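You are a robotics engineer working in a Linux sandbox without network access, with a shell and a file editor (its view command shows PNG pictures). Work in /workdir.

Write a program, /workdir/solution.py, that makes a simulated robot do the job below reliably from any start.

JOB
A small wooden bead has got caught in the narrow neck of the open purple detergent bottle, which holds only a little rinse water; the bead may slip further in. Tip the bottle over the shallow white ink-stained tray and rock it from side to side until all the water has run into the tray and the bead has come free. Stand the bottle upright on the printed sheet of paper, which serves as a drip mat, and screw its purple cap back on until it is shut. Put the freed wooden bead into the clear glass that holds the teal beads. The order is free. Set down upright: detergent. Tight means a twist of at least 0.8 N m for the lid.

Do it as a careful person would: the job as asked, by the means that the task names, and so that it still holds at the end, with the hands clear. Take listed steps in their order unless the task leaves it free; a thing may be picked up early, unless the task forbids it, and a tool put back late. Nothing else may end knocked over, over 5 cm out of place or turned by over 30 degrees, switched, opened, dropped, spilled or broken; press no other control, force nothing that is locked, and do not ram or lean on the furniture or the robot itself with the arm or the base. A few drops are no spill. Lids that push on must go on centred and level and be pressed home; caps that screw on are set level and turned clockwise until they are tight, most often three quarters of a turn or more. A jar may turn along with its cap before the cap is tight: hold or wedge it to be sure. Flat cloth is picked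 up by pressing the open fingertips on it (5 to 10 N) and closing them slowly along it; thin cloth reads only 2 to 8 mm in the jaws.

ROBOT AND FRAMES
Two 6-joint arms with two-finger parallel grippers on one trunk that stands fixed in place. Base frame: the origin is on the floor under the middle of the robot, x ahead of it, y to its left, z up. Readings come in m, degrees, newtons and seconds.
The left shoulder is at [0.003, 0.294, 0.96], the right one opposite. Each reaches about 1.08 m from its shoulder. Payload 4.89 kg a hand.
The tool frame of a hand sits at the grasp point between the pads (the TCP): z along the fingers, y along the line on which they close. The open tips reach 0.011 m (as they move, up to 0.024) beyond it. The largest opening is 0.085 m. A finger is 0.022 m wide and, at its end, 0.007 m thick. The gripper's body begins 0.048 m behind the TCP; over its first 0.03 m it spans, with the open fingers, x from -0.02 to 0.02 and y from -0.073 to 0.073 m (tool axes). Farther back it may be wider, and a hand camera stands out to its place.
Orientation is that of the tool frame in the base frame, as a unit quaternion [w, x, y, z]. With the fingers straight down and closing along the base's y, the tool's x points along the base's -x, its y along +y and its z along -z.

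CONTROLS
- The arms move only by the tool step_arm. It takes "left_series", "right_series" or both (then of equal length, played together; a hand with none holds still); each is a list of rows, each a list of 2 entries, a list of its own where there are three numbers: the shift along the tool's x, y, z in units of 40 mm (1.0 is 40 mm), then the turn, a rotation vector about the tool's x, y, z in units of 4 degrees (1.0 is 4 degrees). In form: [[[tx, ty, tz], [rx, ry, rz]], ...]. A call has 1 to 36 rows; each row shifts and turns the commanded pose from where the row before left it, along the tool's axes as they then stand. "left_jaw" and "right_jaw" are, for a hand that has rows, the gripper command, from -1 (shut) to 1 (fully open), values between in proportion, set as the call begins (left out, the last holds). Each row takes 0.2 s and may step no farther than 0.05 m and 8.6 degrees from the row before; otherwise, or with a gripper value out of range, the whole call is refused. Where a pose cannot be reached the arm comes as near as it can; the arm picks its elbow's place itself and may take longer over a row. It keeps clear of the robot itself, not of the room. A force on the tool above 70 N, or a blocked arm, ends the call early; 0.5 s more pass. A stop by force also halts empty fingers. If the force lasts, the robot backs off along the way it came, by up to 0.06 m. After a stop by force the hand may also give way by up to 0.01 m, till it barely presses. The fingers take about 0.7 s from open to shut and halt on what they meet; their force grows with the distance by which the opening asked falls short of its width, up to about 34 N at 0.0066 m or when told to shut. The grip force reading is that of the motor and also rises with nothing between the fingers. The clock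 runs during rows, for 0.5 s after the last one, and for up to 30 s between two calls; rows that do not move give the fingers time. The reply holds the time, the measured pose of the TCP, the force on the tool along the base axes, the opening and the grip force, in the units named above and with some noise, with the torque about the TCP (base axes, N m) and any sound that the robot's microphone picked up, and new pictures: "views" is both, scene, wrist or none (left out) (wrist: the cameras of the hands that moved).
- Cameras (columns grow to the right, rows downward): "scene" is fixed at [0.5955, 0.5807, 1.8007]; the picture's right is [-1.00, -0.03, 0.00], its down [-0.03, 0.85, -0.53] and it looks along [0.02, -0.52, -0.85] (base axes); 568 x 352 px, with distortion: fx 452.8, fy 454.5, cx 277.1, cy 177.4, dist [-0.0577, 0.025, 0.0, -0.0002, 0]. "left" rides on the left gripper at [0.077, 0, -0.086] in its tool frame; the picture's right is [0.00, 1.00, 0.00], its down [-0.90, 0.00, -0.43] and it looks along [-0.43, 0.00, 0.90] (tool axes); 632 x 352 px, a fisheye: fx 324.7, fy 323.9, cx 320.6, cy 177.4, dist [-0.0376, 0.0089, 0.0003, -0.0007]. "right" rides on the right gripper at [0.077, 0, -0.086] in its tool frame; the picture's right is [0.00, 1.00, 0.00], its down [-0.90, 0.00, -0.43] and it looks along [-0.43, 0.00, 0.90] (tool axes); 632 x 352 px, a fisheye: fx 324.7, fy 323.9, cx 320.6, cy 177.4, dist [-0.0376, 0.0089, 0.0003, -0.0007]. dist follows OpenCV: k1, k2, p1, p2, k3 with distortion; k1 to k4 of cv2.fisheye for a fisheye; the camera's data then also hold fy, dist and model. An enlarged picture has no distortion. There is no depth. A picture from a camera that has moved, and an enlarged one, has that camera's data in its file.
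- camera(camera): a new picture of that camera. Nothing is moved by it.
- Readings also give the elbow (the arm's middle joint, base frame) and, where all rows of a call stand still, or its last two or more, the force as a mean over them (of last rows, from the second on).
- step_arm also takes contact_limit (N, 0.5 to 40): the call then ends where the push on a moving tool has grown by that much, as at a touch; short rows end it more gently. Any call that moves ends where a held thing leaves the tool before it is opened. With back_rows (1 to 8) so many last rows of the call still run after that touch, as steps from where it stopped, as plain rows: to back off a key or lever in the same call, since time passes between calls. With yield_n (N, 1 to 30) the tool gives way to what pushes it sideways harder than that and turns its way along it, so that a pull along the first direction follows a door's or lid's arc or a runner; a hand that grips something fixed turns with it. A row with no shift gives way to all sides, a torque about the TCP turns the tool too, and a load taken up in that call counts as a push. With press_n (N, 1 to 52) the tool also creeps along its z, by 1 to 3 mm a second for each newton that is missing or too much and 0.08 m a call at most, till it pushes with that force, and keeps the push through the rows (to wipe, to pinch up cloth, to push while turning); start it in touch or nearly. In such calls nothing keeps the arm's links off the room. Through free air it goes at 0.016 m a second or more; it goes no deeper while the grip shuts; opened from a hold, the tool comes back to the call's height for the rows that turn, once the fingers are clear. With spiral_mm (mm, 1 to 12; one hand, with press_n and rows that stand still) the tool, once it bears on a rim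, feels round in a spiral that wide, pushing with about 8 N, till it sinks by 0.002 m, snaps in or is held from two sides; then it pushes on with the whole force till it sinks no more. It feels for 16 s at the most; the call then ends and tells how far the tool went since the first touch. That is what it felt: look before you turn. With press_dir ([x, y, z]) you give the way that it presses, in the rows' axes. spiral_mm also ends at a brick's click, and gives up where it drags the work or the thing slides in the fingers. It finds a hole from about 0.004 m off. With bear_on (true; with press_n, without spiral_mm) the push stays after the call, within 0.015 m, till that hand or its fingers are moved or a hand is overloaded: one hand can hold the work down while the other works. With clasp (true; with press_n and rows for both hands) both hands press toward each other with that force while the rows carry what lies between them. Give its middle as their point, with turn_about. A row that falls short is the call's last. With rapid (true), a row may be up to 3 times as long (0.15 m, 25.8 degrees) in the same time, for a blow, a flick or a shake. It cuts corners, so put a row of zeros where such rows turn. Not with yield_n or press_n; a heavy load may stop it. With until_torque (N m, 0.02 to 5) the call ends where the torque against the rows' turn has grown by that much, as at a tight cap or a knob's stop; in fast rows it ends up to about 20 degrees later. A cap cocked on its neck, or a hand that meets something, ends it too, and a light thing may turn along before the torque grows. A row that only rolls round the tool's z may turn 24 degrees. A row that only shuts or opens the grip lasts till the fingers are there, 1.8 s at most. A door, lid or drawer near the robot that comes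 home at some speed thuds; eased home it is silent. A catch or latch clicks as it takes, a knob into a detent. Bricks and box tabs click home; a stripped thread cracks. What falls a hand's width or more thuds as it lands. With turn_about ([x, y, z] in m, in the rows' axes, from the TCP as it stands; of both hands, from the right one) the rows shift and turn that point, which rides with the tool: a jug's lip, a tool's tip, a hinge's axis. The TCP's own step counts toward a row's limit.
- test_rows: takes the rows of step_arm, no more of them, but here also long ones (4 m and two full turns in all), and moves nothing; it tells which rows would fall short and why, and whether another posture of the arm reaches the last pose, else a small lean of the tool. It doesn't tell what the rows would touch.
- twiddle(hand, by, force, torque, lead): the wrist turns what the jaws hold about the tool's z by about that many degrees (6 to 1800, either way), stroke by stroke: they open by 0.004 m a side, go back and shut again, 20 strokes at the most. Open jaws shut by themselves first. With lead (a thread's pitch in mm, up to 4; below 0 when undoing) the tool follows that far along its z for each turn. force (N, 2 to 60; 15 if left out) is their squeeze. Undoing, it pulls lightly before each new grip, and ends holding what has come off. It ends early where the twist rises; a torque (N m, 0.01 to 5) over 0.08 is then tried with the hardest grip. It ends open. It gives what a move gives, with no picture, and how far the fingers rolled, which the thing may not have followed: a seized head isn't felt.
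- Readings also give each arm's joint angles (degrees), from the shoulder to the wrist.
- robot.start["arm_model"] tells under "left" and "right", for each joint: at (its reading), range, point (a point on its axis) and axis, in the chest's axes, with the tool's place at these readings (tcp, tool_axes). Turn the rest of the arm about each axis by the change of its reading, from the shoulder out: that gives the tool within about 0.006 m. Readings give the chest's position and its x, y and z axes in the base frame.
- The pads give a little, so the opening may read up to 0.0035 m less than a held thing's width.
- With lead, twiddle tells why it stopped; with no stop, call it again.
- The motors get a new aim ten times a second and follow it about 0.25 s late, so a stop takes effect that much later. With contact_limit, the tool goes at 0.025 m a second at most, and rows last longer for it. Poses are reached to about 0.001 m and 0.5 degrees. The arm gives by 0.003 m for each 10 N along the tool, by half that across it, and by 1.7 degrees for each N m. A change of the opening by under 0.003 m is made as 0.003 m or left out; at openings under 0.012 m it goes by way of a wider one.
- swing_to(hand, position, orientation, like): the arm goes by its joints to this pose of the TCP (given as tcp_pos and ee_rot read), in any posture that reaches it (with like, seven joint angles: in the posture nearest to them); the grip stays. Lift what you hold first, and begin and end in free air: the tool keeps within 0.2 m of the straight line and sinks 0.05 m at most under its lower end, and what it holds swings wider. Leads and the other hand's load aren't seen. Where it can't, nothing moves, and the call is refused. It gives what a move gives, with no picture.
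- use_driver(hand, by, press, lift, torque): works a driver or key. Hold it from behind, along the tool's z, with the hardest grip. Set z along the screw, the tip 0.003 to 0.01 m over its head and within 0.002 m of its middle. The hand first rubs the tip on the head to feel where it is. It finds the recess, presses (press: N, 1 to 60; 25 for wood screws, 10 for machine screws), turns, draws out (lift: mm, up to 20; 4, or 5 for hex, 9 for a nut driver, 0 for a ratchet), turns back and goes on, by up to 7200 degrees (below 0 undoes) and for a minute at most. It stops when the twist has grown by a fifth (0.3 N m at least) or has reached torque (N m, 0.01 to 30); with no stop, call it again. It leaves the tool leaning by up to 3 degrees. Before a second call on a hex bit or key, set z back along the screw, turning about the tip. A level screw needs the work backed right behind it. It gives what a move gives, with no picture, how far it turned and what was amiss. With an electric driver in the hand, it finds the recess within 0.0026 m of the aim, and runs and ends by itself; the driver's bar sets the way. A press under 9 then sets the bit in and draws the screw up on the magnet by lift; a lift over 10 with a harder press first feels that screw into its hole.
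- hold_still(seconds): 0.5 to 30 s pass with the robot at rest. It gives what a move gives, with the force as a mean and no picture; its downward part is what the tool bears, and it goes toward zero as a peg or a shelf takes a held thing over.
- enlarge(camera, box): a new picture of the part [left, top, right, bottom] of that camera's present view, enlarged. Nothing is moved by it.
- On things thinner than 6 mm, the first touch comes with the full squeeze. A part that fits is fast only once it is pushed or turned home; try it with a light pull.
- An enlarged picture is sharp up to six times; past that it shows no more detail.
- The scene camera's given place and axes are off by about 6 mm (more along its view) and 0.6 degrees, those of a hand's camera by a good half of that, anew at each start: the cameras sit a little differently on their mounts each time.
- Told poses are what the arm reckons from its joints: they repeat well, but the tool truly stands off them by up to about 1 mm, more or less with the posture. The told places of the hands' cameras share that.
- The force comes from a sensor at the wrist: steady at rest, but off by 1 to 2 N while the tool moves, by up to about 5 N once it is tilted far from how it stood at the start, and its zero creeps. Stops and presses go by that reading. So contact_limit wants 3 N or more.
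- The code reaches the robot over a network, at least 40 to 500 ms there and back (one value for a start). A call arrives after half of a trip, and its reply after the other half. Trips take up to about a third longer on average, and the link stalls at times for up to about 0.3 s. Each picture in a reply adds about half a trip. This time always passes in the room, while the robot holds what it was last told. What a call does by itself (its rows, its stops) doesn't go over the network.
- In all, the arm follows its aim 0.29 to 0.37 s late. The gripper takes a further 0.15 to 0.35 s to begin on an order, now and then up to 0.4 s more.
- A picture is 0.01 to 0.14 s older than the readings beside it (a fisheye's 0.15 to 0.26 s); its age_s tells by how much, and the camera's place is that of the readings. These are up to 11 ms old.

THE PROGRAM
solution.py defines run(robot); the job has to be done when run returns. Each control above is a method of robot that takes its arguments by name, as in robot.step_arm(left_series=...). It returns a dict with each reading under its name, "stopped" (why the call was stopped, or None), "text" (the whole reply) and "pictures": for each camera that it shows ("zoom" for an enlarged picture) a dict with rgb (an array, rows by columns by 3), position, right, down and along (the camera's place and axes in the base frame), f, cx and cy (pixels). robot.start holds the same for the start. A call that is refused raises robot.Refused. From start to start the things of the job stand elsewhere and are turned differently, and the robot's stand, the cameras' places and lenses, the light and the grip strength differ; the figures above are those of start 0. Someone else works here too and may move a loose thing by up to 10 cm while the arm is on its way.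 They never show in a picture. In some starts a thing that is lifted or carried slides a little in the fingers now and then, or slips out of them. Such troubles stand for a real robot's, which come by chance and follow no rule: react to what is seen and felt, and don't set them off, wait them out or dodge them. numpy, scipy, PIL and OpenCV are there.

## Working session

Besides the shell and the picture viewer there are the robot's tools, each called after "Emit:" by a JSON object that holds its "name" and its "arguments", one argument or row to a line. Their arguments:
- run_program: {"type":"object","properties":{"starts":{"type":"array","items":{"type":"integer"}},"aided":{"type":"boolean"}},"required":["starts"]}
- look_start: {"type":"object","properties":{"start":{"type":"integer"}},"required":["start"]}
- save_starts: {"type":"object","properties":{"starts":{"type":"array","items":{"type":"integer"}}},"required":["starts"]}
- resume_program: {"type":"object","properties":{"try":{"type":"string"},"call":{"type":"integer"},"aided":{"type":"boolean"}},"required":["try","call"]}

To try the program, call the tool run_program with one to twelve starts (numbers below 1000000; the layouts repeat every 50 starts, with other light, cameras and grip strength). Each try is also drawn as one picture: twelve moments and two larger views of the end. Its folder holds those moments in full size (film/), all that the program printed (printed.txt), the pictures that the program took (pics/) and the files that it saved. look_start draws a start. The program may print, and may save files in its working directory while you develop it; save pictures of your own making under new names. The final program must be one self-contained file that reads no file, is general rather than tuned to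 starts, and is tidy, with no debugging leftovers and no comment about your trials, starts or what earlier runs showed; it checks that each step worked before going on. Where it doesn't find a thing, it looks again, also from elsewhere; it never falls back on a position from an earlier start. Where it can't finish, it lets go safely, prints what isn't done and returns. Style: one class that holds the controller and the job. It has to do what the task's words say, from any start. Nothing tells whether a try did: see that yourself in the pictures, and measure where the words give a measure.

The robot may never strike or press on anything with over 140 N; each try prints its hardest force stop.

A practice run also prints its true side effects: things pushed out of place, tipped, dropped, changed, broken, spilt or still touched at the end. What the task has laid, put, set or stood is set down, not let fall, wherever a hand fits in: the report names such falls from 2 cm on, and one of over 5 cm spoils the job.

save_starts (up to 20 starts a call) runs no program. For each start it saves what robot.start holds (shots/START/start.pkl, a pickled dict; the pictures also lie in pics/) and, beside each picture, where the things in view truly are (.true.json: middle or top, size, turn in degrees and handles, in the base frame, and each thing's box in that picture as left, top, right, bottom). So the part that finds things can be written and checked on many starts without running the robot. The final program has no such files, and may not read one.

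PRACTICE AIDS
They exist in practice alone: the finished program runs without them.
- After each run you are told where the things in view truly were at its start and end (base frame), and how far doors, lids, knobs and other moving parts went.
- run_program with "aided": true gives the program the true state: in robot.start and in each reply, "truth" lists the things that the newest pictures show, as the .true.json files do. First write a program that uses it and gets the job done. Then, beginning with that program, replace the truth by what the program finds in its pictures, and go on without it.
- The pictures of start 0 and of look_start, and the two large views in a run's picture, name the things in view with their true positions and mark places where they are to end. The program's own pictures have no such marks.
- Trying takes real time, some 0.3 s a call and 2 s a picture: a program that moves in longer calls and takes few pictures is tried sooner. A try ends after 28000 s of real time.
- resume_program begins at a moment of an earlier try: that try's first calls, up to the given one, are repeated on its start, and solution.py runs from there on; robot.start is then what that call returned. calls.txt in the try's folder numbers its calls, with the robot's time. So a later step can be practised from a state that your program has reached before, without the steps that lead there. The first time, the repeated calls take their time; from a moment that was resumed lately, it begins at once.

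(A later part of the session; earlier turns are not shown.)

```bash
cd /workdir; cat src/c_control.py
```

```text
# ---------------------------------------------------------------- the controller and the job

STILL = [[0, 0, 0], [0, 0, 0]]
STANDOFF = 0.09
CARRY_LIFT, FALLEN_LIFT = 0.02, 0.08
PAPER_LIFT = 0.05       # so that a bottle that sags in the fingers does not drag the paper along
BEAD_OPENING = 0.03
FINGERTIPS = np.transpose(grid((-0.011, 0.011), (-0.0215, 0.0215), [0.0228]))       # their corners, opened for the bead
HANDLE_GRIP = shifted(HANDLE_X, 0, HANDLE_Z) @ pointing(180, 5)     # the tool in the bottle's frame
SLIDES = np.array([turned('y', pitch) @ shifted(along) @ turned('x', twist)       # of a thing, in the tool's axes
                   for pitch in range(-36, 37, 12) for along in np.arange(-3, 4) * 0.015 for twist in range(-45, 46, 15)])
SURVEY = {'left': shifted(0.44, 0.12, 1.25) @ pointing(45, 52),
          'right': shifted(0.55, -0.35, 1.17) @ pointing(28, 28)}
PARK = {'left': shifted(0.42, 0.36, 1.15) @ pointing(180, 90), 'right': SURVEY['right']}
CAP_GRIPS = shifted(z=CAP_GRIP_Z) @ pointing(np.arange(0, 360, 15), 90)
CAP_SLANTS = np.array([shifted(z=CAP_H / 2) @ pointing(heading, pitch) @ turned('z', roll) @ shifted(z=-0.008)
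                       for heading in range(270, 630, 30) for pitch in (35, 55, 0, -35, -55) for roll in (0, 180)])
ABOVE_NECK = shifted(z=SPOUT_Z + 0.06) @ pointing(0, 90)
WOUND_BACK, TIGHT = 165, 1.0        # the last joint's angle at which screwing begins, and the twist (N m) that ends it
FAR = shifted(z=10)
BEAD_ROLL, POUR_ROLL, ROCK_SWING = 112, 167, 8
ROLLS = np.linspace(0, POUR_ROLL, 31)

# For each thing: the step of the search over the desk, the turns that are tried, and the score that shows it is there.
SEARCHES = {'bottle': (0.02, np.arange(0, 360, 45), 0.42), 'cap': (0.01, [0], 0.5),
            'tray': (0.01, np.arange(0, 180, 10), 0.38), 'paper': (0.018, np.arange(0, 360, 9), 0.55),
            'glass': (0.006, [0], 0.5), 'bead': (0.005, [0], 0.55)}
NEARBY, ANYWHERE = 0.13, 1.3


class Job:
    def __init__(self, robot):
        self.robot = robot
        self.now = robot.start
        self.at = {'robot': np.eye(4)}                  # where the things that stand were last seen
        self.held = {'left': None, 'right': None}       # name of the held thing, and the tool's pose in its frame
        self.mounts = dict.fromkeys(OTHER, (0.5, place(CAMERA) @ CAMERA[:3, :3]))       # score, offset from the TCP
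        self.fallen = set()                             # things that may have ceased to stand upright
        self.emptied = self.capped = False
        self.random = np.random.default_rng(0)

    # ------------------------------------------------------------ readings and moves

    def call(self, control, **arguments):
        try:
            reply = getattr(self.robot, control)(**arguments)
        except self.robot.Refused as refusal:
            raise RuntimeError(f'{control} was refused ({refusal})') from refusal
        if 'left_tcp_pos' in reply:
            self.now = reply
        return reply

    def tool(self, hand):
        pose = shifted(*self.now[hand + '_tcp_pos'])
        pose[:3, :3] = Rotation.from_quat(np.roll(self.now[hand + '_ee_rot'], -1)).as_matrix()
        return pose

    def joints(self, hand):
        return np.delete(self.now[hand + '_joint angles'], 2)

    def opening(self, hand):
        return self.now[hand + '_grip_width']

    def holds(self, hand):
        return self.opening(hand) > 0.01

    def held_pose(self, hand):
        return self.tool(hand) @ np.linalg.inv(self.held[hand][1])

    def pose_of(self, name):
        """Where a thing is, be it held or standing; None if that is not known."""
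        for hand, held in self.held.items():
            if held and held[0] == name:
                return self.held_pose(hand)
        if name == 'cap' and self.capped:
            return self.pose_of('bottle') @ shifted(z=CAP_SHUT_Z)
        return self.at.get(name)

    def play(self, hand, rows, **options):
        """Runs rows; tells why they were stopped, or None."""
        stopped = self.call('step_arm', **{hand + '_series': rows}, **options)['stopped']
        if 'left the tool' in (stopped or ''):
            self.call('hold_still', seconds=1.5)        # the fingers take that long to shut on nothing
        return stopped

    def set_jaws(self, hand, opening):
        self.play(hand, [STILL] * 5, **{hand + '_jaw': 2 * opening / OPEN - 1})

    def follow(self, hand, path, pace=1.0, **options):
        """Runs along a path of tool poses, easing in and out; tells why it was stopped, or None."""
        path = np.concatenate([[self.tool(hand)], path])
        shifts, turns = steps_of(path)
        effort = np.maximum(np.linalg.norm(shifts, axis=1) / 0.04, np.linalg.norm(turns, axis=1) / 7.5) / pace
        done = np.concatenate([[0], np.cumsum(effort + 1e-9)])
        calls = int(np.ceil(1.5 * done[-1] / 34))
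        time = np.linspace(0, 1, max(2, int(np.ceil(1.5 * done[-1] / calls))) + 1)[1:]
        for part in range(calls):
            index = np.interp((part + time ** 2 * (3 - 2 * time)) / calls * done[-1], done, np.arange(len(done)))
            whole = np.minimum(index.astype(int), len(path) - 2)
            aims = [between(path[i], path[i + 1], share) for i, share in zip(whole, index - whole)]
            shifts, turns = steps_of(np.array([self.tool(hand), *aims]))
            rows = [[(shift / 0.04).tolist(), (turn / 4).tolist()] for shift, turn in zip(shifts, turns)]
            stopped = self.play(hand, rows + [STILL], **options)
            if stopped:
                return stopped
            if np.linalg.norm(place(self.tool(hand)) - place(aims[-1])) > 0.012:
                return 'fell short'
        return None

    def move(self, hand, path, pace=1.0, **options):
        stopped = self.follow(hand, path, pace, **options)
        if stopped:
            raise RuntimeError(f'the {hand} arm was stopped ({stopped})')

    def touch_down(self, hand, depth, force=4.0):
        """Lowers the hand slowly by depth at most; tells whether it met something."""
        rows = [[(self.tool(hand)[2, :3] * -0.002 / 0.04).tolist(), [0, 0, 0]]] * min(36, int(np.ceil(depth / 0.002)))
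        return bool(self.play(hand, rows, contact_limit=force))

    # ------------------------------------------------------------ planning

    def over_desk(self, points):
        """How far points lie within the desk's front and left edges."""
        return apply(np.linalg.inv(self.at['desk']), points)[..., :2].min(-1)

    def room_around(self, hand, centres, radii, ignore=(), things=None, other=None):
        """Gap from each ball to the things, and to the other arm in the postures given (else as it stands)."""
        room = np.ones(centres.shape[:-1])
        for name, pose in {**self.at, **(things or {})}.items():
            if name in BLOCKS and name not in ignore:
                room = np.minimum(room, distance_to(BLOCKS[name], apply(np.linalg.inv(pose), centres)) - radii)
        other = self.joints(OTHER[hand])[None] if other is None else other
        if len(other):
            held = self.held[OTHER[hand]]
            far, far_radii = self.body(OTHER[hand], other, OPEN, held if held and held[0] not in ignore else None)
            room = np.minimum(room, gaps(centres, radii, far.reshape(-1, 3), np.tile(far_radii, len(other))))
        return room

    @staticmethod
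    def body(hand, joints, opening, held):
        centres, radii = arm_balls(hand, joints, opening)
        if held:
            skin = apply(link_frames(hand, joints)[3] @ np.linalg.inv(held[1]), SKINS[held[0]])
            centres, radii = np.concatenate([centres, skin], -2), np.concatenate([radii, np.zeros(skin.shape[-2])])
        return centres, radii

    def room(self, hand, poses, touch=(), opening=None, held=None, spare=4, **world):
        """The clearance of an arm at each tool pose, -1 out of reach. The fingers may meet the things in touch."""
        joints = joints_for(hand, poses)
        able = allowed(joints, spare)
        result = np.full(able.shape, -1.0)
        if able.any():
            held = self.held[hand] if held is None else held
            centres, radii = self.body(hand, joints[able], self.opening(hand) if opening is None else opening, held)
            own = (held[0],) if held else ()
            load = BEFORE_FINGERS + len(finger_balls(0))
            parts = [(slice(BEFORE_FINGERS), own), (slice(BEFORE_FINGERS, load), (*own, *touch)),
                     (slice(load, None), (*own, *touch, 'desk'))]
            rooms = [self.room_around(hand, centres[:, part], radii[part], ignore, **world) for part, ignore in parts]
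            rooms.append(0.015 + gaps(centres[:, BEFORE_HAND:], radii[BEFORE_HAND:],
                                      centres[:, :LONG_LINKS], radii[:LONG_LINKS]))
            result[able] = np.concatenate(rooms, 1).min(1)
        return result

    def room_along(self, hand, path, spare, **terms):
        joints = joints_for(hand, path)
        if not allowed(joints, spare).all() or np.abs(np.diff(joints, axis=0)).max() > 30:
            return np.full(len(path), -1.0)
        return self.room(hand, path, spare=spare, **terms)

    def route(self, hand, start, goal, poses_of, bend, margin=0.03, tries=150, **terms):
        """A clear path between two states: the straight one, else the shortest of some curved ones, else None."""
        ends = poses_of(np.array([start, goal]))
        spare = min(0, slack(joints_for(hand, ends[0])) - 1)
        first, last = self.room(hand, ends, spare=spare, **terms) - 0.003
        t = np.linspace(0, 1, 48)[:, None]
        needed = np.minimum(margin, np.minimum(first + 0.2 * t ** 2, last + 0.2 * (1 - t) ** 2))[:, 0]
        found = []
        for count in range(tries if first > -1 and last > 0 else 0):
            early, late = (bend() * min(1.0, count / 40) for _ in range(2))
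            path = poses_of(start + t * (goal - start) + 3 * t * (1 - t) * ((1 - t) * early + t * late))
            if (self.room_along(hand, path, spare, **terms) >= needed).all():
                found.append(path)
                if count == 0 or len(found) == 4:
                    break
        return min(found, key=lambda path: np.linalg.norm(steps_of(path)[0], axis=1).sum()
                   + bool(self.held[hand]) * 5 * max(0, 0.08 - self.over_desk(place(path)).min()), default=None)

    def free_route(self, hand, goal):
        return self.route(hand, self.joints(hand), joints_for(hand, goal), lambda joints: link_frames(hand, joints)[3],
                          lambda: self.random.normal((0, -25, 0, 0, 0, 0), (20, 20, 25, 25, 20, 30)), tries=300)

    def carry_route(self, hand, held, start, goal, **terms):
        """A low path that takes a held thing from one pose to another, if possible with room for it to slide."""
        def poses_of(states):
            x, y, z, yaw, share = states.T
            poses = between(start, goal, share)
            poses[:, :3, :3] = turned('z', yaw)[:, :3, :3] @ poses[:, :3, :3]
            return shifted(x, y, z) @ poses @ held[1]

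        def bend():
            return self.random.uniform((-0.2, -0.2, 0, -40, 0), (0.1, 0.2, 0.25, 40, 0))

        for margin in (0.05, 0.02 if upright(start) else 0.04):
            path = self.route(hand, np.zeros(5), np.eye(5)[4], poses_of, bend, margin, 80, held=held, **terms)
            if path is not None:
                return path
        return None

    def go_to_any(self, hand, poses, cost=0.0):
        """Goes through free air to the cheapest of the poses that has a clear way; tells which."""
        travel = np.abs(joints_for(hand, poses) - self.joints(hand)) @ (1, 1, 1, 0.6, 0.6, 0.3)
        for index in np.argsort(cost + travel / 100)[:8]:
            path = self.free_route(hand, poses[index])
            if path is not None:
                self.move(hand, path, 0.6 if self.held[hand] else 1.0)
                return index
        raise RuntimeError(f'the {hand} arm has no clear way')

    def park(self, hand):
        self.go_to_any(hand, PARK[hand][None])

    def approach_room(self, hand, grips, name, opening=OPEN, standoff=STANDOFF, **world):
        """Clearance for coming straight at each grip."""
        stations = [grips @ shifted(z=-standoff * share) for share in (0, 0.5, 1)]
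        room = np.min([self.room(hand, poses, (name, 'desk'), opening, (), **world) for poses in stations], 0)
        return np.where(np.abs(joints_for(hand, stations[0]) - joints_for(hand, stations[2])).max(-1) < 60, room, -1)

    def bottle_spots(self):
        """Poses in which the bottle stands free on the desk with its handle in the right hand's reach."""
        along, depth, yaw = grid(np.arange(0.16, 1.0, 0.04), np.arange(0.08, 0.34, 0.04), np.arange(150, 290, 15))
        spots = standing(*place(self.at['desk'] @ shifted(along, depth)).T[:2], yaw)
        spots = spots[allowed(joints_for('right', spots @ HANDLE_GRIP))]
        skin = apply(spots, SKINS['bottle'])
        room = np.min([self.over_desk(skin).min(1), self.room_around('right', skin, 0, ('bottle', 'desk'), other=()).min(1),
                       self.approach_room('right', spots @ HANDLE_GRIP, 'bottle', other=(), things={'bottle': FAR})], 0)
        return spots[room > 0.025], room[room > 0.025]

    def cap_spots(self):
        """Free places for the cap in the left hand's reach; those with room round them, and near to it, come first."""
        spots = self.at['desk'] @ shifted(*grid(np.arange(0.08, 0.7, 0.04), np.arange(0.08, 0.34, 0.04)))
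        room = self.room_around('left', place(spots)[:, None], CAP_R, ('cap', 'desk'), other=())[:, 0]
        cost = np.linalg.norm(place(spots) - place(self.pose_of('cap')), axis=1) - 5 * np.minimum(room, 0.1)
        fit = (room > 0.02) & (joints_for('left', spots @ CAP_GRIPS[0] @ shifted(z=-STANDOFF))[:, 2] > 30)
        return spots[fit][np.argsort(cost[fit])]

    # ------------------------------------------------------------ looking

    def look(self, *hands):
        """New pictures from the hands' cameras, whose places are checked against the open fingers that they show."""
        pictures = []
        for hand in hands:
            picture = prepared(self.call('camera', camera=hand)['pictures'][hand])
            if self.opening(hand) > OPEN - 0.001:
                guesses = self.tool(hand) @ shifted(*grid(*[np.linspace(-0.009, 0.009, 7)] * 3))
                fingers, score = match('fingers', [picture], guesses, 0.003)
                if score > self.mounts[hand][0]:
                    self.mounts[hand] = score, picture['axes'] @ (picture['position'] - place(fingers))
            pictures.append(dict(picture, position=place(self.tool(hand)) + self.mounts[hand][1] @ picture['axes']))
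        return pictures

    def other_purple(self, name):
        return {other: self.pose_of(other) for other in HEIGHTS if other != name and self.pose_of(other) is not None}

    def inside(self, name, poses):
        """Whether poses lie over the inside of the tray or the glass."""
        return beside(BLOCKS[name], place(np.linalg.inv(self.at[name]) @ poses))[..., 0] < 0

    def sighting(self, name, pictures, reach):
        """The pose on the desk, within reach of a thing's last place, at which it shows best; and its score."""
        step, turns, _ = SEARCHES[name]
        offsets = step * np.arange(-np.ceil(reach / step), np.ceil(reach / step) + 1)
        x, y, _ = middle_of(name, self.at.get(name, self.at['desk']))
        poses = standing(*grid(x + offsets, y + offsets))
        on_desk = place(np.linalg.inv(self.at['desk']) @ poses)[:, :2]
        poses = poses[((on_desk > 0.03) & (on_desk < (1.15, 0.45))).all(1) | (name == 'bead' and self.inside('tray', poses))]
        if not len(poses):
            return None, 0
        if name == 'bead':
            poses[:, 2, 3] += BEAD_R + TRAY_FLOOR * self.inside('tray', poses) + GLASS_FILL * self.inside('glass', poses)
        turns = turned('z', turns)
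        if name in self.fallen:
            turns = np.concatenate([turns, *(turned('z', yaw) @ LYING[name] for yaw in range(0, 360, 30))])
        poses = poses @ turns[:, None]
        if name not in HEIGHTS:
            fits = [match(name, pictures, poses.reshape(-1, 4, 4), step)]
            if name in LEVERS and name in self.at:
                fits.append(match(name, pictures, self.at[name][None], step))
            return max(fits, key=lambda fit: fit[1])
        others = self.other_purple(name)
        scores = np.array([purple_scores(name, pictures, alike, others).sum(0) for alike in poses])
        guesses = poses[np.arange(len(turns)), scores.argmax(1)][np.argsort(-scores.max(1))][:32]
        if name == 'bottle' and name in self.at:
            guesses = [*guesses, self.at[name]]
        if scores.max() < 0.3:
            return None, 0
        if name == 'cap' and name in self.fallen:
            return fit_fallen_cap(pictures, guesses, others, self.at.get(name, np.eye(4)))
        return fit_purple(name, pictures, guesses, others)

    def locate(self, name, pictures, reach=NEARBY):
        """Notes where a thing stands; tells whether the pictures show it."""
        pose, score = self.sighting(name, pictures, reach)
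        if score > SEARCHES[name][2]:
            self.at[name] = pose
        return score > SEARCHES[name][2]

    def has_moved(self, name, pictures, in_view=1.0):
        """Whether a thing, of which a share is in view, clearly shows at another place than before, which is noted."""
        pose, score = self.sighting(name, pictures, NEARBY)
        moved = (score > in_view * SEARCHES[name][2] and np.linalg.norm(place(pose) - place(self.at[name])) > 0.015
                 and (name in HEIGHTS or score > self.sighting(name, pictures, 0.001)[1] + 0.1))
        if moved:
            self.at[name] = pose
        return moved

    def look_round(self, pictures):
        """Keeps up with the small things on the desk, which the arms have to go round."""
        for name in ('tray', 'glass', 'cap'):
            if name in self.at:
                self.has_moved(name, pictures)

    def check_grip(self, hand, pictures, stands=False):
        """Notes how the held thing lies in the fingers now; tells whether the pictures show that."""
        (name, grip), enough = self.held[hand], 0.5
        pose, tool, others = self.held_pose(hand), self.tool(hand), self.other_purple(name)
        if stands:
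            pose, score = fit_purple(name, pictures, [standing(*place(pose)[:2], yaw_of(pose))], others)
        else:
            pose, score = fit_purple(name, pictures, [pose], others, tool)
        if score < enough and name == 'bottle':
            x, z = grid(*[(-0.015, 0, 0.015)] * 2)
            near = tool @ shifted(x, 0, z) @ np.linalg.inv(tool) @ pose
            slid = fit_purple(name, pictures, [*likeliest(pictures, tool @ SLIDES @ np.linalg.inv(grip)), *near], others, tool)
            (pose, score), enough = slid if slid[1] > score + 0.1 else (pose, score), 0.25
        if score > enough:
            self.held[hand] = name, np.linalg.inv(pose) @ tool
        return score > enough

    def view(self, name, target, distance, pitch, other=None, then=None, away=False):
        """Puts the left camera where it sees target, clear of the right arm's postures; with away, somewhere new."""
        heading, steep, roll, far = grid(np.arange(0, 360, 30), (45, 60, 75, 88), (0, 90, 180, 270), (1.0, 1.25, 1.55))
        eyes = shifted(*target) @ pointing(heading, steep) @ shifted(z=-distance * far) @ turned('z', roll)
        poses = eyes @ turned('x', -10) @ np.linalg.inv(CAMERA)
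        sight = target + (place(eyes) - target)[:, None] * np.linspace(0.15, 1, 9)[:, None]
        free = self.room_around('left', sight, 0, (name, 'desk'), other=other if then is None else then).min(1)
        cost = 100 * np.maximum(0.07 - free, 0) + np.abs(steep - pitch) / 15 + 4 * (far - 1)
        if away:
            near = np.linalg.norm(place(eyes) - place(self.tool('left') @ CAMERA), axis=1) < 0.4 * distance
            cost += 10 * near + self.random.uniform(0, 2, len(cost))
        clear = np.minimum(self.room('left', poses), self.room('left', poses, other=other)) > 0.045
        if not clear.any():
            raise RuntimeError(f'no view of the {name}')
        self.go_to_any('left', poses[clear], cost[clear])

    def search(self, name, distance, pitch, **postures):
        """Gets a good view of a thing with the left camera, trying other sides and the whole desk if need be."""
        misses = 0 if name in self.at else 2
        for _ in range(10):
            if misses < 2:
                target, far = middle_of(name, self.at[name]), distance
            else:
                target, far = place(self.at['desk'] @ shifted(0.8 - 0.3 * ((misses - 2) % 3), 0.2)), max(distance, 0.45)
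            self.view(name, target, far, pitch, away=misses > 0, **postures)
            pictures = self.look('left')
            if not self.locate(name, pictures, ANYWHERE if misses else NEARBY):
                misses += 1
            elif misses > 1 or np.linalg.norm((middle_of(name, self.at[name]) - target)[:2]) > 0.08:
                misses = 0
            else:
                return pictures
        self.fallen |= {name} & set(LYING)
        raise RuntimeError(f'the {name} is nowhere to be seen')
```

```bash
cd /workdir; cat src/a_geometry.py
```

```text
"""Empty the detergent bottle into the tray, cap it, stand it on the paper, and put the bead into the glass.

The right hand holds the bottle by its handle. The left hand turns the bottle by its neck where the handle
faces away, screws the cap on and moves the bead. Poses are 4 x 4 matrices; lengths are m, angles degrees.
"""
import contextlib
import itertools

import cv2
import numpy as np
from scipy import ndimage, optimize
from scipy.spatial.transform import Rotation

# ---------------------------------------------------------------- sizes of the things

DESK_Z = 0.74
RIM_Z, RIM_R, SPOUT_Z = 0.25, 0.025, 0.283      # the bottle's rim, and the height at which its neck ends
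HANDLE_X, HANDLE_Z, HANDLE_WIDTH = 0.07, 0.157, 0.024
NECK_WIDTH = 0.052
CAP_R, CAP_H, CAP_GRIP_Z, CAP_SHUT_Z = 0.029, 0.04, 0.026, 0.247
TRAY_HALF, TRAY_CORNER, TRAY_H, TRAY_FLOOR = (0.07, 0.05), 0.02, 0.016, 0.004
GLASS_R, GLASS_H, GLASS_FILL = 0.04, 0.092, 0.018
PAPER_HALF = (0.14, 0.108)
BEAD_R = 0.009
OPEN = 0.085

# Blocks with rounded upright edges in each thing's own frame: x0, x1, y0, y1, z0, z1, corner radius.
# The desk's frame lies at its front left corner, x along the front edge; the bottle's x points to its handle.
BLOCKS = {
    'desk': [(0, 1.6, 0, 0.8, -0.1, 0, 0)],
    'furniture': [(0.395, 1.25, 0.397, 0.8, 0, 0.14, 0),        # monitor riser
                  (0.58, 1.25, 0.435, 0.8, 0, 0.16, 0),         # monitor foot
                  (0.305, 1.4, 0.513, 0.8, 0, 1.0, 0),          # monitor
                  (0.08, 0.295, 0.455, 0.8, 0, 0.1, 0),         # box
                  (1.08, 1.6, 0.2, 0.8, 0, 0.8, 0),             # lamp
                  (0.7, 1.6, -1.3, -0.5, -0.7, 0.25, 0),        # chair
                  (-1.4, -0.05, 0.165, 0.8, -0.1, 0.03, 0),     # side table
                  (-1.2, -0.52, 0.22, 0.58, 0, 0.36, 0),        # sewing machine
                  (-1.4, 1.6, 0.78, 0.9, 0, 1.5, 0)],           # wall
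    'robot': [(-0.16, 0.16, -0.58, 0.58, 0, 0.8, 0), (-0.14, -0.05, -0.04, 0.04, 0.8, 2.0, 0)],
    'bottle': [(-0.083, 0.083, -0.046, 0.046, 0, 0.115, 0.03), (-0.083, 0.03, -0.046, 0.046, 0, 0.225, 0.03),
               (0, 0.08, -0.013, 0.013, 0, 0.22, 0.01), (-0.03, 0.03, -0.03, 0.03, 0, 0.292, 0.03)],
    'cap': [(-CAP_R, CAP_R, -CAP_R, CAP_R, 0, CAP_H, CAP_R)],
    'tray': [(-TRAY_HALF[0], TRAY_HALF[0], -TRAY_HALF[1], TRAY_HALF[1], 0, TRAY_H, TRAY_CORNER)],
    'glass': [(-GLASS_R, GLASS_R, -GLASS_R, GLASS_R, 0, GLASS_H, GLASS_R)],
}

# ---------------------------------------------------------------- poses


def shifted(x=0.0, y=0.0, z=0.0):
    offset = np.stack(np.broadcast_arrays(x, y, z), -1)
    pose = np.tile(np.eye(4), offset.shape[:-1] + (1, 1))
    pose[..., :3, 3] = offset
    return pose


def turned(axis, degrees):
    angle = np.radians(degrees)
    i, j = {'x': (1, 2), 'y': (2, 0), 'z': (0, 1)}[axis]
    pose = np.tile(np.eye(4), np.shape(angle) + (1, 1))
    pose[..., i, i] = pose[..., j, j] = np.cos(angle)
    pose[..., j, i], pose[..., i, j] = np.sin(angle), -np.sin(angle)
    return pose


def standing(x, y, yaw=0.0, lift=0.0):
    """Pose of a thing that stands on the desk, or hangs upright above it."""
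    return shifted(x, y, DESK_Z + lift) @ turned('z', yaw)


def pointing(heading, pitch):
    """Tool orientation: the fingers point along heading, pitched down, with the camera above or beyond them."""
    return turned('z', heading) @ turned('y', np.add(pitch, 90)) @ turned('z', 180)


def apply(pose, points):
    return np.asarray(points, float) @ np.swapaxes(pose[..., :3, :3], -1, -2) + pose[..., None, :3, 3]


def place(pose):
    return pose[..., :3, 3]


def yaw_of(pose):
    return np.degrees(np.arctan2(pose[..., 1, 0], pose[..., 0, 0]))


def upright(pose):
    return pose[..., 2, 2] > 0.7


def wrapped(degrees):
    return (degrees + 180) % 360 - 180


def unit(vector):
    return vector / np.linalg.norm(vector, axis=-1, keepdims=True)


def grid(*axes):
    """All combinations of the given values, as one flat array for each axis."""
    return [values.ravel() for values in np.meshgrid(*axes, indexing='ij')]


def between(first, last, share):
    """Poses on the straight way from first to last."""
    share = np.asarray(share)[..., None]
    turn = Rotation.from_matrix(first[:3, :3].T @ last[..., :3, :3]).as_rotvec()
    poses = shifted(*(place(first) + share * (place(last) - place(first))).T)
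    poses[..., :3, :3] = first[:3, :3] @ Rotation.from_rotvec(share * turn).as_matrix()
    return poses


def turn_between(first, last):
    return np.degrees(Rotation.from_matrix(first[:3, :3].T @ last[..., :3, :3]).magnitude())


def steps_of(path):
    """Shift (m) and rotation vector (degrees) from each pose to the next, in the axes of the former."""
    steps = np.linalg.inv(path[:-1]) @ path[1:]
    return place(steps), Rotation.from_matrix(steps[:, :3, :3]).as_rotvec(degrees=True)


def oval(x0, x1, half_y, z, power=2.0, count=24):
    """Points on a level superellipse."""
    angle = np.linspace(0, 2 * np.pi, count, endpoint=False)
    x, y = (np.sign(wave) * np.abs(wave) ** (2 / power) for wave in (np.cos(angle), np.sin(angle)))
    return np.stack([(x0 + x1) / 2 + x * (x1 - x0) / 2, y * half_y, np.full(count, z)], 1)


def circle(radius, z, count=24):
    return oval(-radius, radius, radius, z, count=count)


def beside(blocks, points):
    """Signed level distance from each point to each block."""
    x0, x1, y0, y1, _, _, corner = np.transpose(blocks)
    x = np.abs(points[..., 0, None] - (x0 + x1) / 2) - (x1 - x0) / 2 + corner
    y = np.abs(points[..., 1, None] - (y0 + y1) / 2) - (y1 - y0) / 2 + corner
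    return np.hypot(np.maximum(x, 0), np.maximum(y, 0)) + np.minimum(np.maximum(x, y), 0) - corner


def distance_to(blocks, points):
    """Signed distance from each point to the nearest of some blocks."""
    z0, z1 = np.transpose(blocks)[4:6]
    side, z = beside(blocks, points), np.abs(points[..., 2, None] - (z0 + z1) / 2) - (z1 - z0) / 2
    return (np.hypot(np.maximum(side, 0), np.maximum(z, 0)) + np.minimum(np.maximum(side, z), 0)).min(-1)


def lift_over(blocks, centres, radii):
    """How far each ball has to rise to lie on top of the blocks below it."""
    square = radii[:, None] ** 2 - np.maximum(beside(blocks, centres), 0) ** 2
    lift = np.transpose(blocks)[5] + np.sqrt(np.maximum(square, 0)) - centres[..., 2, None]
    return np.where(square > 0, lift, -np.inf).max(-1)


# Points on the skin of the things that are carried.
SKINS = {
    'bottle': np.concatenate(
        [oval(-0.083, 0.083, 0.046, z, 3.5, 16) for z in (0, 0.05, 0.1)]
        + [oval(-0.083, 0.03, 0.046, z, 3.5, 12) for z in (0.145, 0.19)]
        + [circle(0.035, 0.224, 8), circle(0.028, 0.255, 8), circle(0.028, SPOUT_Z, 12), [(0.078, 0, 0.21)]]),
    'cap': np.concatenate([circle(CAP_R, z, 8) for z in (0, CAP_H)]),
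    'bead': np.zeros((1, 3)),
}

# ---------------------------------------------------------------- the arms (the left mirrors the right)

OTHER = {'left': 'right', 'right': 'left'}
MIRROR = {'left': np.diag([1.0, -1, 1, 1]), 'right': np.eye(4)}
SHOULDER = np.array([0.06, -0.42, 0.96])
UPPER_ARM, FOREARM, WRIST_SIDE, WRIST_OUT, TOOL_LENGTH = 0.425, 0.392, 0.134, 0.1, 0.242
JOINT_LOW = np.array([-168, -93, 9, -65, -160, -174.5])
JOINT_HIGH = np.array([168, 110, 163, 272, 160, 174.5])
WRIST_SIGN = {'left': 1, 'right': -1}       # the right wrist works folded up, which keeps it off the desk
CAMERA = np.array([[0, -0.9026, -0.4305, 0.077], [1, 0, 0, 0], [0, -0.4305, 0.9026, -0.086], [0, 0, 0, 1]])

# Balls (x, y, z, radius) that cover the links, in the frames of the upper arm, forearm, wrist and tool.
LINK_BALLS = [np.array(balls) for balls in (
    [(0, 0, 0, 0.08)] + [(0, 0.138, z, 0.072) for z in np.linspace(0, UPPER_ARM, 6)],
    [(0, 0.03, 0, 0.07)] + [(0, 0.007, z, 0.052) for z in np.linspace(0.07, FOREARM, 6)],
    [(0, -0.15, 0, 0.052), (0, -0.07, 0, 0.047), (-0.018, 0, 0, 0.052), (0.04, 0, 0, 0.047)],
    [(0, 0, -0.26, 0.052), (0, 0, -0.21, 0.048), (0, 0, -0.165, 0.046), (0, 0, -0.12, 0.044),
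     (0.075, -0.016, -0.095, 0.028), (0.075, 0.016, -0.095, 0.028), (-0.04, 0, -0.09, 0.028)])]
LONG_LINKS, BEFORE_HAND, BEFORE_FINGERS = 14, 20, 25        # counts of balls from the shoulder on


def link_frames(hand, joints):
    """Frames of the upper arm, forearm, wrist and tool."""
    q = np.moveaxis(joints, -1, 0)
    upper = shifted(*SHOULDER) @ turned('z', q[0]) @ turned('y', q[1])
    fore = upper @ shifted(z=UPPER_ARM) @ turned('y', q[2])
    wrist = fore @ shifted(0, WRIST_SIDE, FOREARM) @ turned('y', -q[3])
    tool = wrist @ shifted(WRIST_OUT) @ turned('x', -q[4] - 90) @ turned('z', q[5] + 180) @ shifted(z=TOOL_LENGTH)
    return [MIRROR[hand] @ frame for frame in (upper, fore, wrist, tool @ MIRROR[hand])]


def joints_for(hand, pose):
    """Joint angles that put the tool at pose; NaN where it is out of reach."""
    pose = MIRROR[hand] @ pose @ MIRROR[hand]
    tool_x, tool_z = pose[..., :3, 0], pose[..., :3, 2]
    wrist = place(pose) - TOOL_LENGTH * tool_z - SHOULDER
    with np.errstate(invalid='ignore', divide='ignore'):
        q1 = np.arctan2(wrist[..., 1], wrist[..., 0]) - np.arcsin(WRIST_SIDE / np.hypot(wrist[..., 0], wrist[..., 1]))
        ahead = np.stack([np.cos(q1), np.sin(q1), 0 * q1], -1)
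        aside = np.cross([0, 0, 1], ahead)
        q5 = WRIST_SIGN[hand] * np.arccos(np.clip((tool_z * aside).sum(-1), -1, 1))
        out = np.cross(tool_z, aside) / np.sin(q5)[..., None]
        joint = wrist - WRIST_OUT * out
        reach, height = (joint * ahead).sum(-1), joint[..., 2]
        q3 = np.arccos((reach ** 2 + height ** 2 - UPPER_ARM ** 2 - FOREARM ** 2) / (2 * UPPER_ARM * FOREARM))
        q2 = np.arctan2(reach, height) - np.arctan2(FOREARM * np.sin(q3), UPPER_ARM + FOREARM * np.cos(q3))
        q4 = (q2 + q3 - np.arctan2(-out[..., 2], (out * ahead).sum(-1)) + 1.3) % (2 * np.pi) - 1.3
        q6 = np.arctan2(-(np.cross(out, tool_x) * tool_z).sum(-1), -(out * tool_x).sum(-1))
    return np.degrees(np.stack([q1, q2, q3, q4, q5, q6], -1))


def slack(joints):
    """By how much the joints stay within their ranges and away from a stretched wrist."""
    return np.minimum(np.minimum(joints - JOINT_LOW, JOINT_HIGH - joints).min(-1), np.abs(joints[..., 4]) - 15)


def allowed(joints, spare=4):
    return slack(joints) > spare


def finger_balls(opening):
    side = [(0, opening / 2 + 0.003, 0.006, 0.013), (0, opening / 2 + 0.012, -0.022, 0.018),
            (0, 0.042 + 0.12 * opening, -0.055, 0.024)]
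    return np.concatenate([side, np.multiply(side, (1, -1, 1, 1)), [(0, 0, -0.08, 0.038)]])


def arm_balls(hand, joints, opening):
    """Centres and radii of the balls that cover an arm, from the shoulder to the fingers."""
    frames = link_frames(hand, joints)
    groups = list(zip(frames, LINK_BALLS)) + [(frames[3], finger_balls(opening))]
    return (np.concatenate([apply(frame, balls[:, :3]) for frame, balls in groups], -2),
            np.concatenate([balls[:, 3] for _, balls in groups]))


def gaps(centres, radii, other_centres, other_radii):
    """For each ball, the gap to the nearest of the other balls."""
    square = ((centres ** 2).sum(-1)[..., None] + (other_centres ** 2).sum(-1)[..., None, :]
              - 2 * centres @ np.swapaxes(other_centres, -1, -2))
    return (np.sqrt(np.maximum(square, 0)) - other_radii).min(-1) - radii
```

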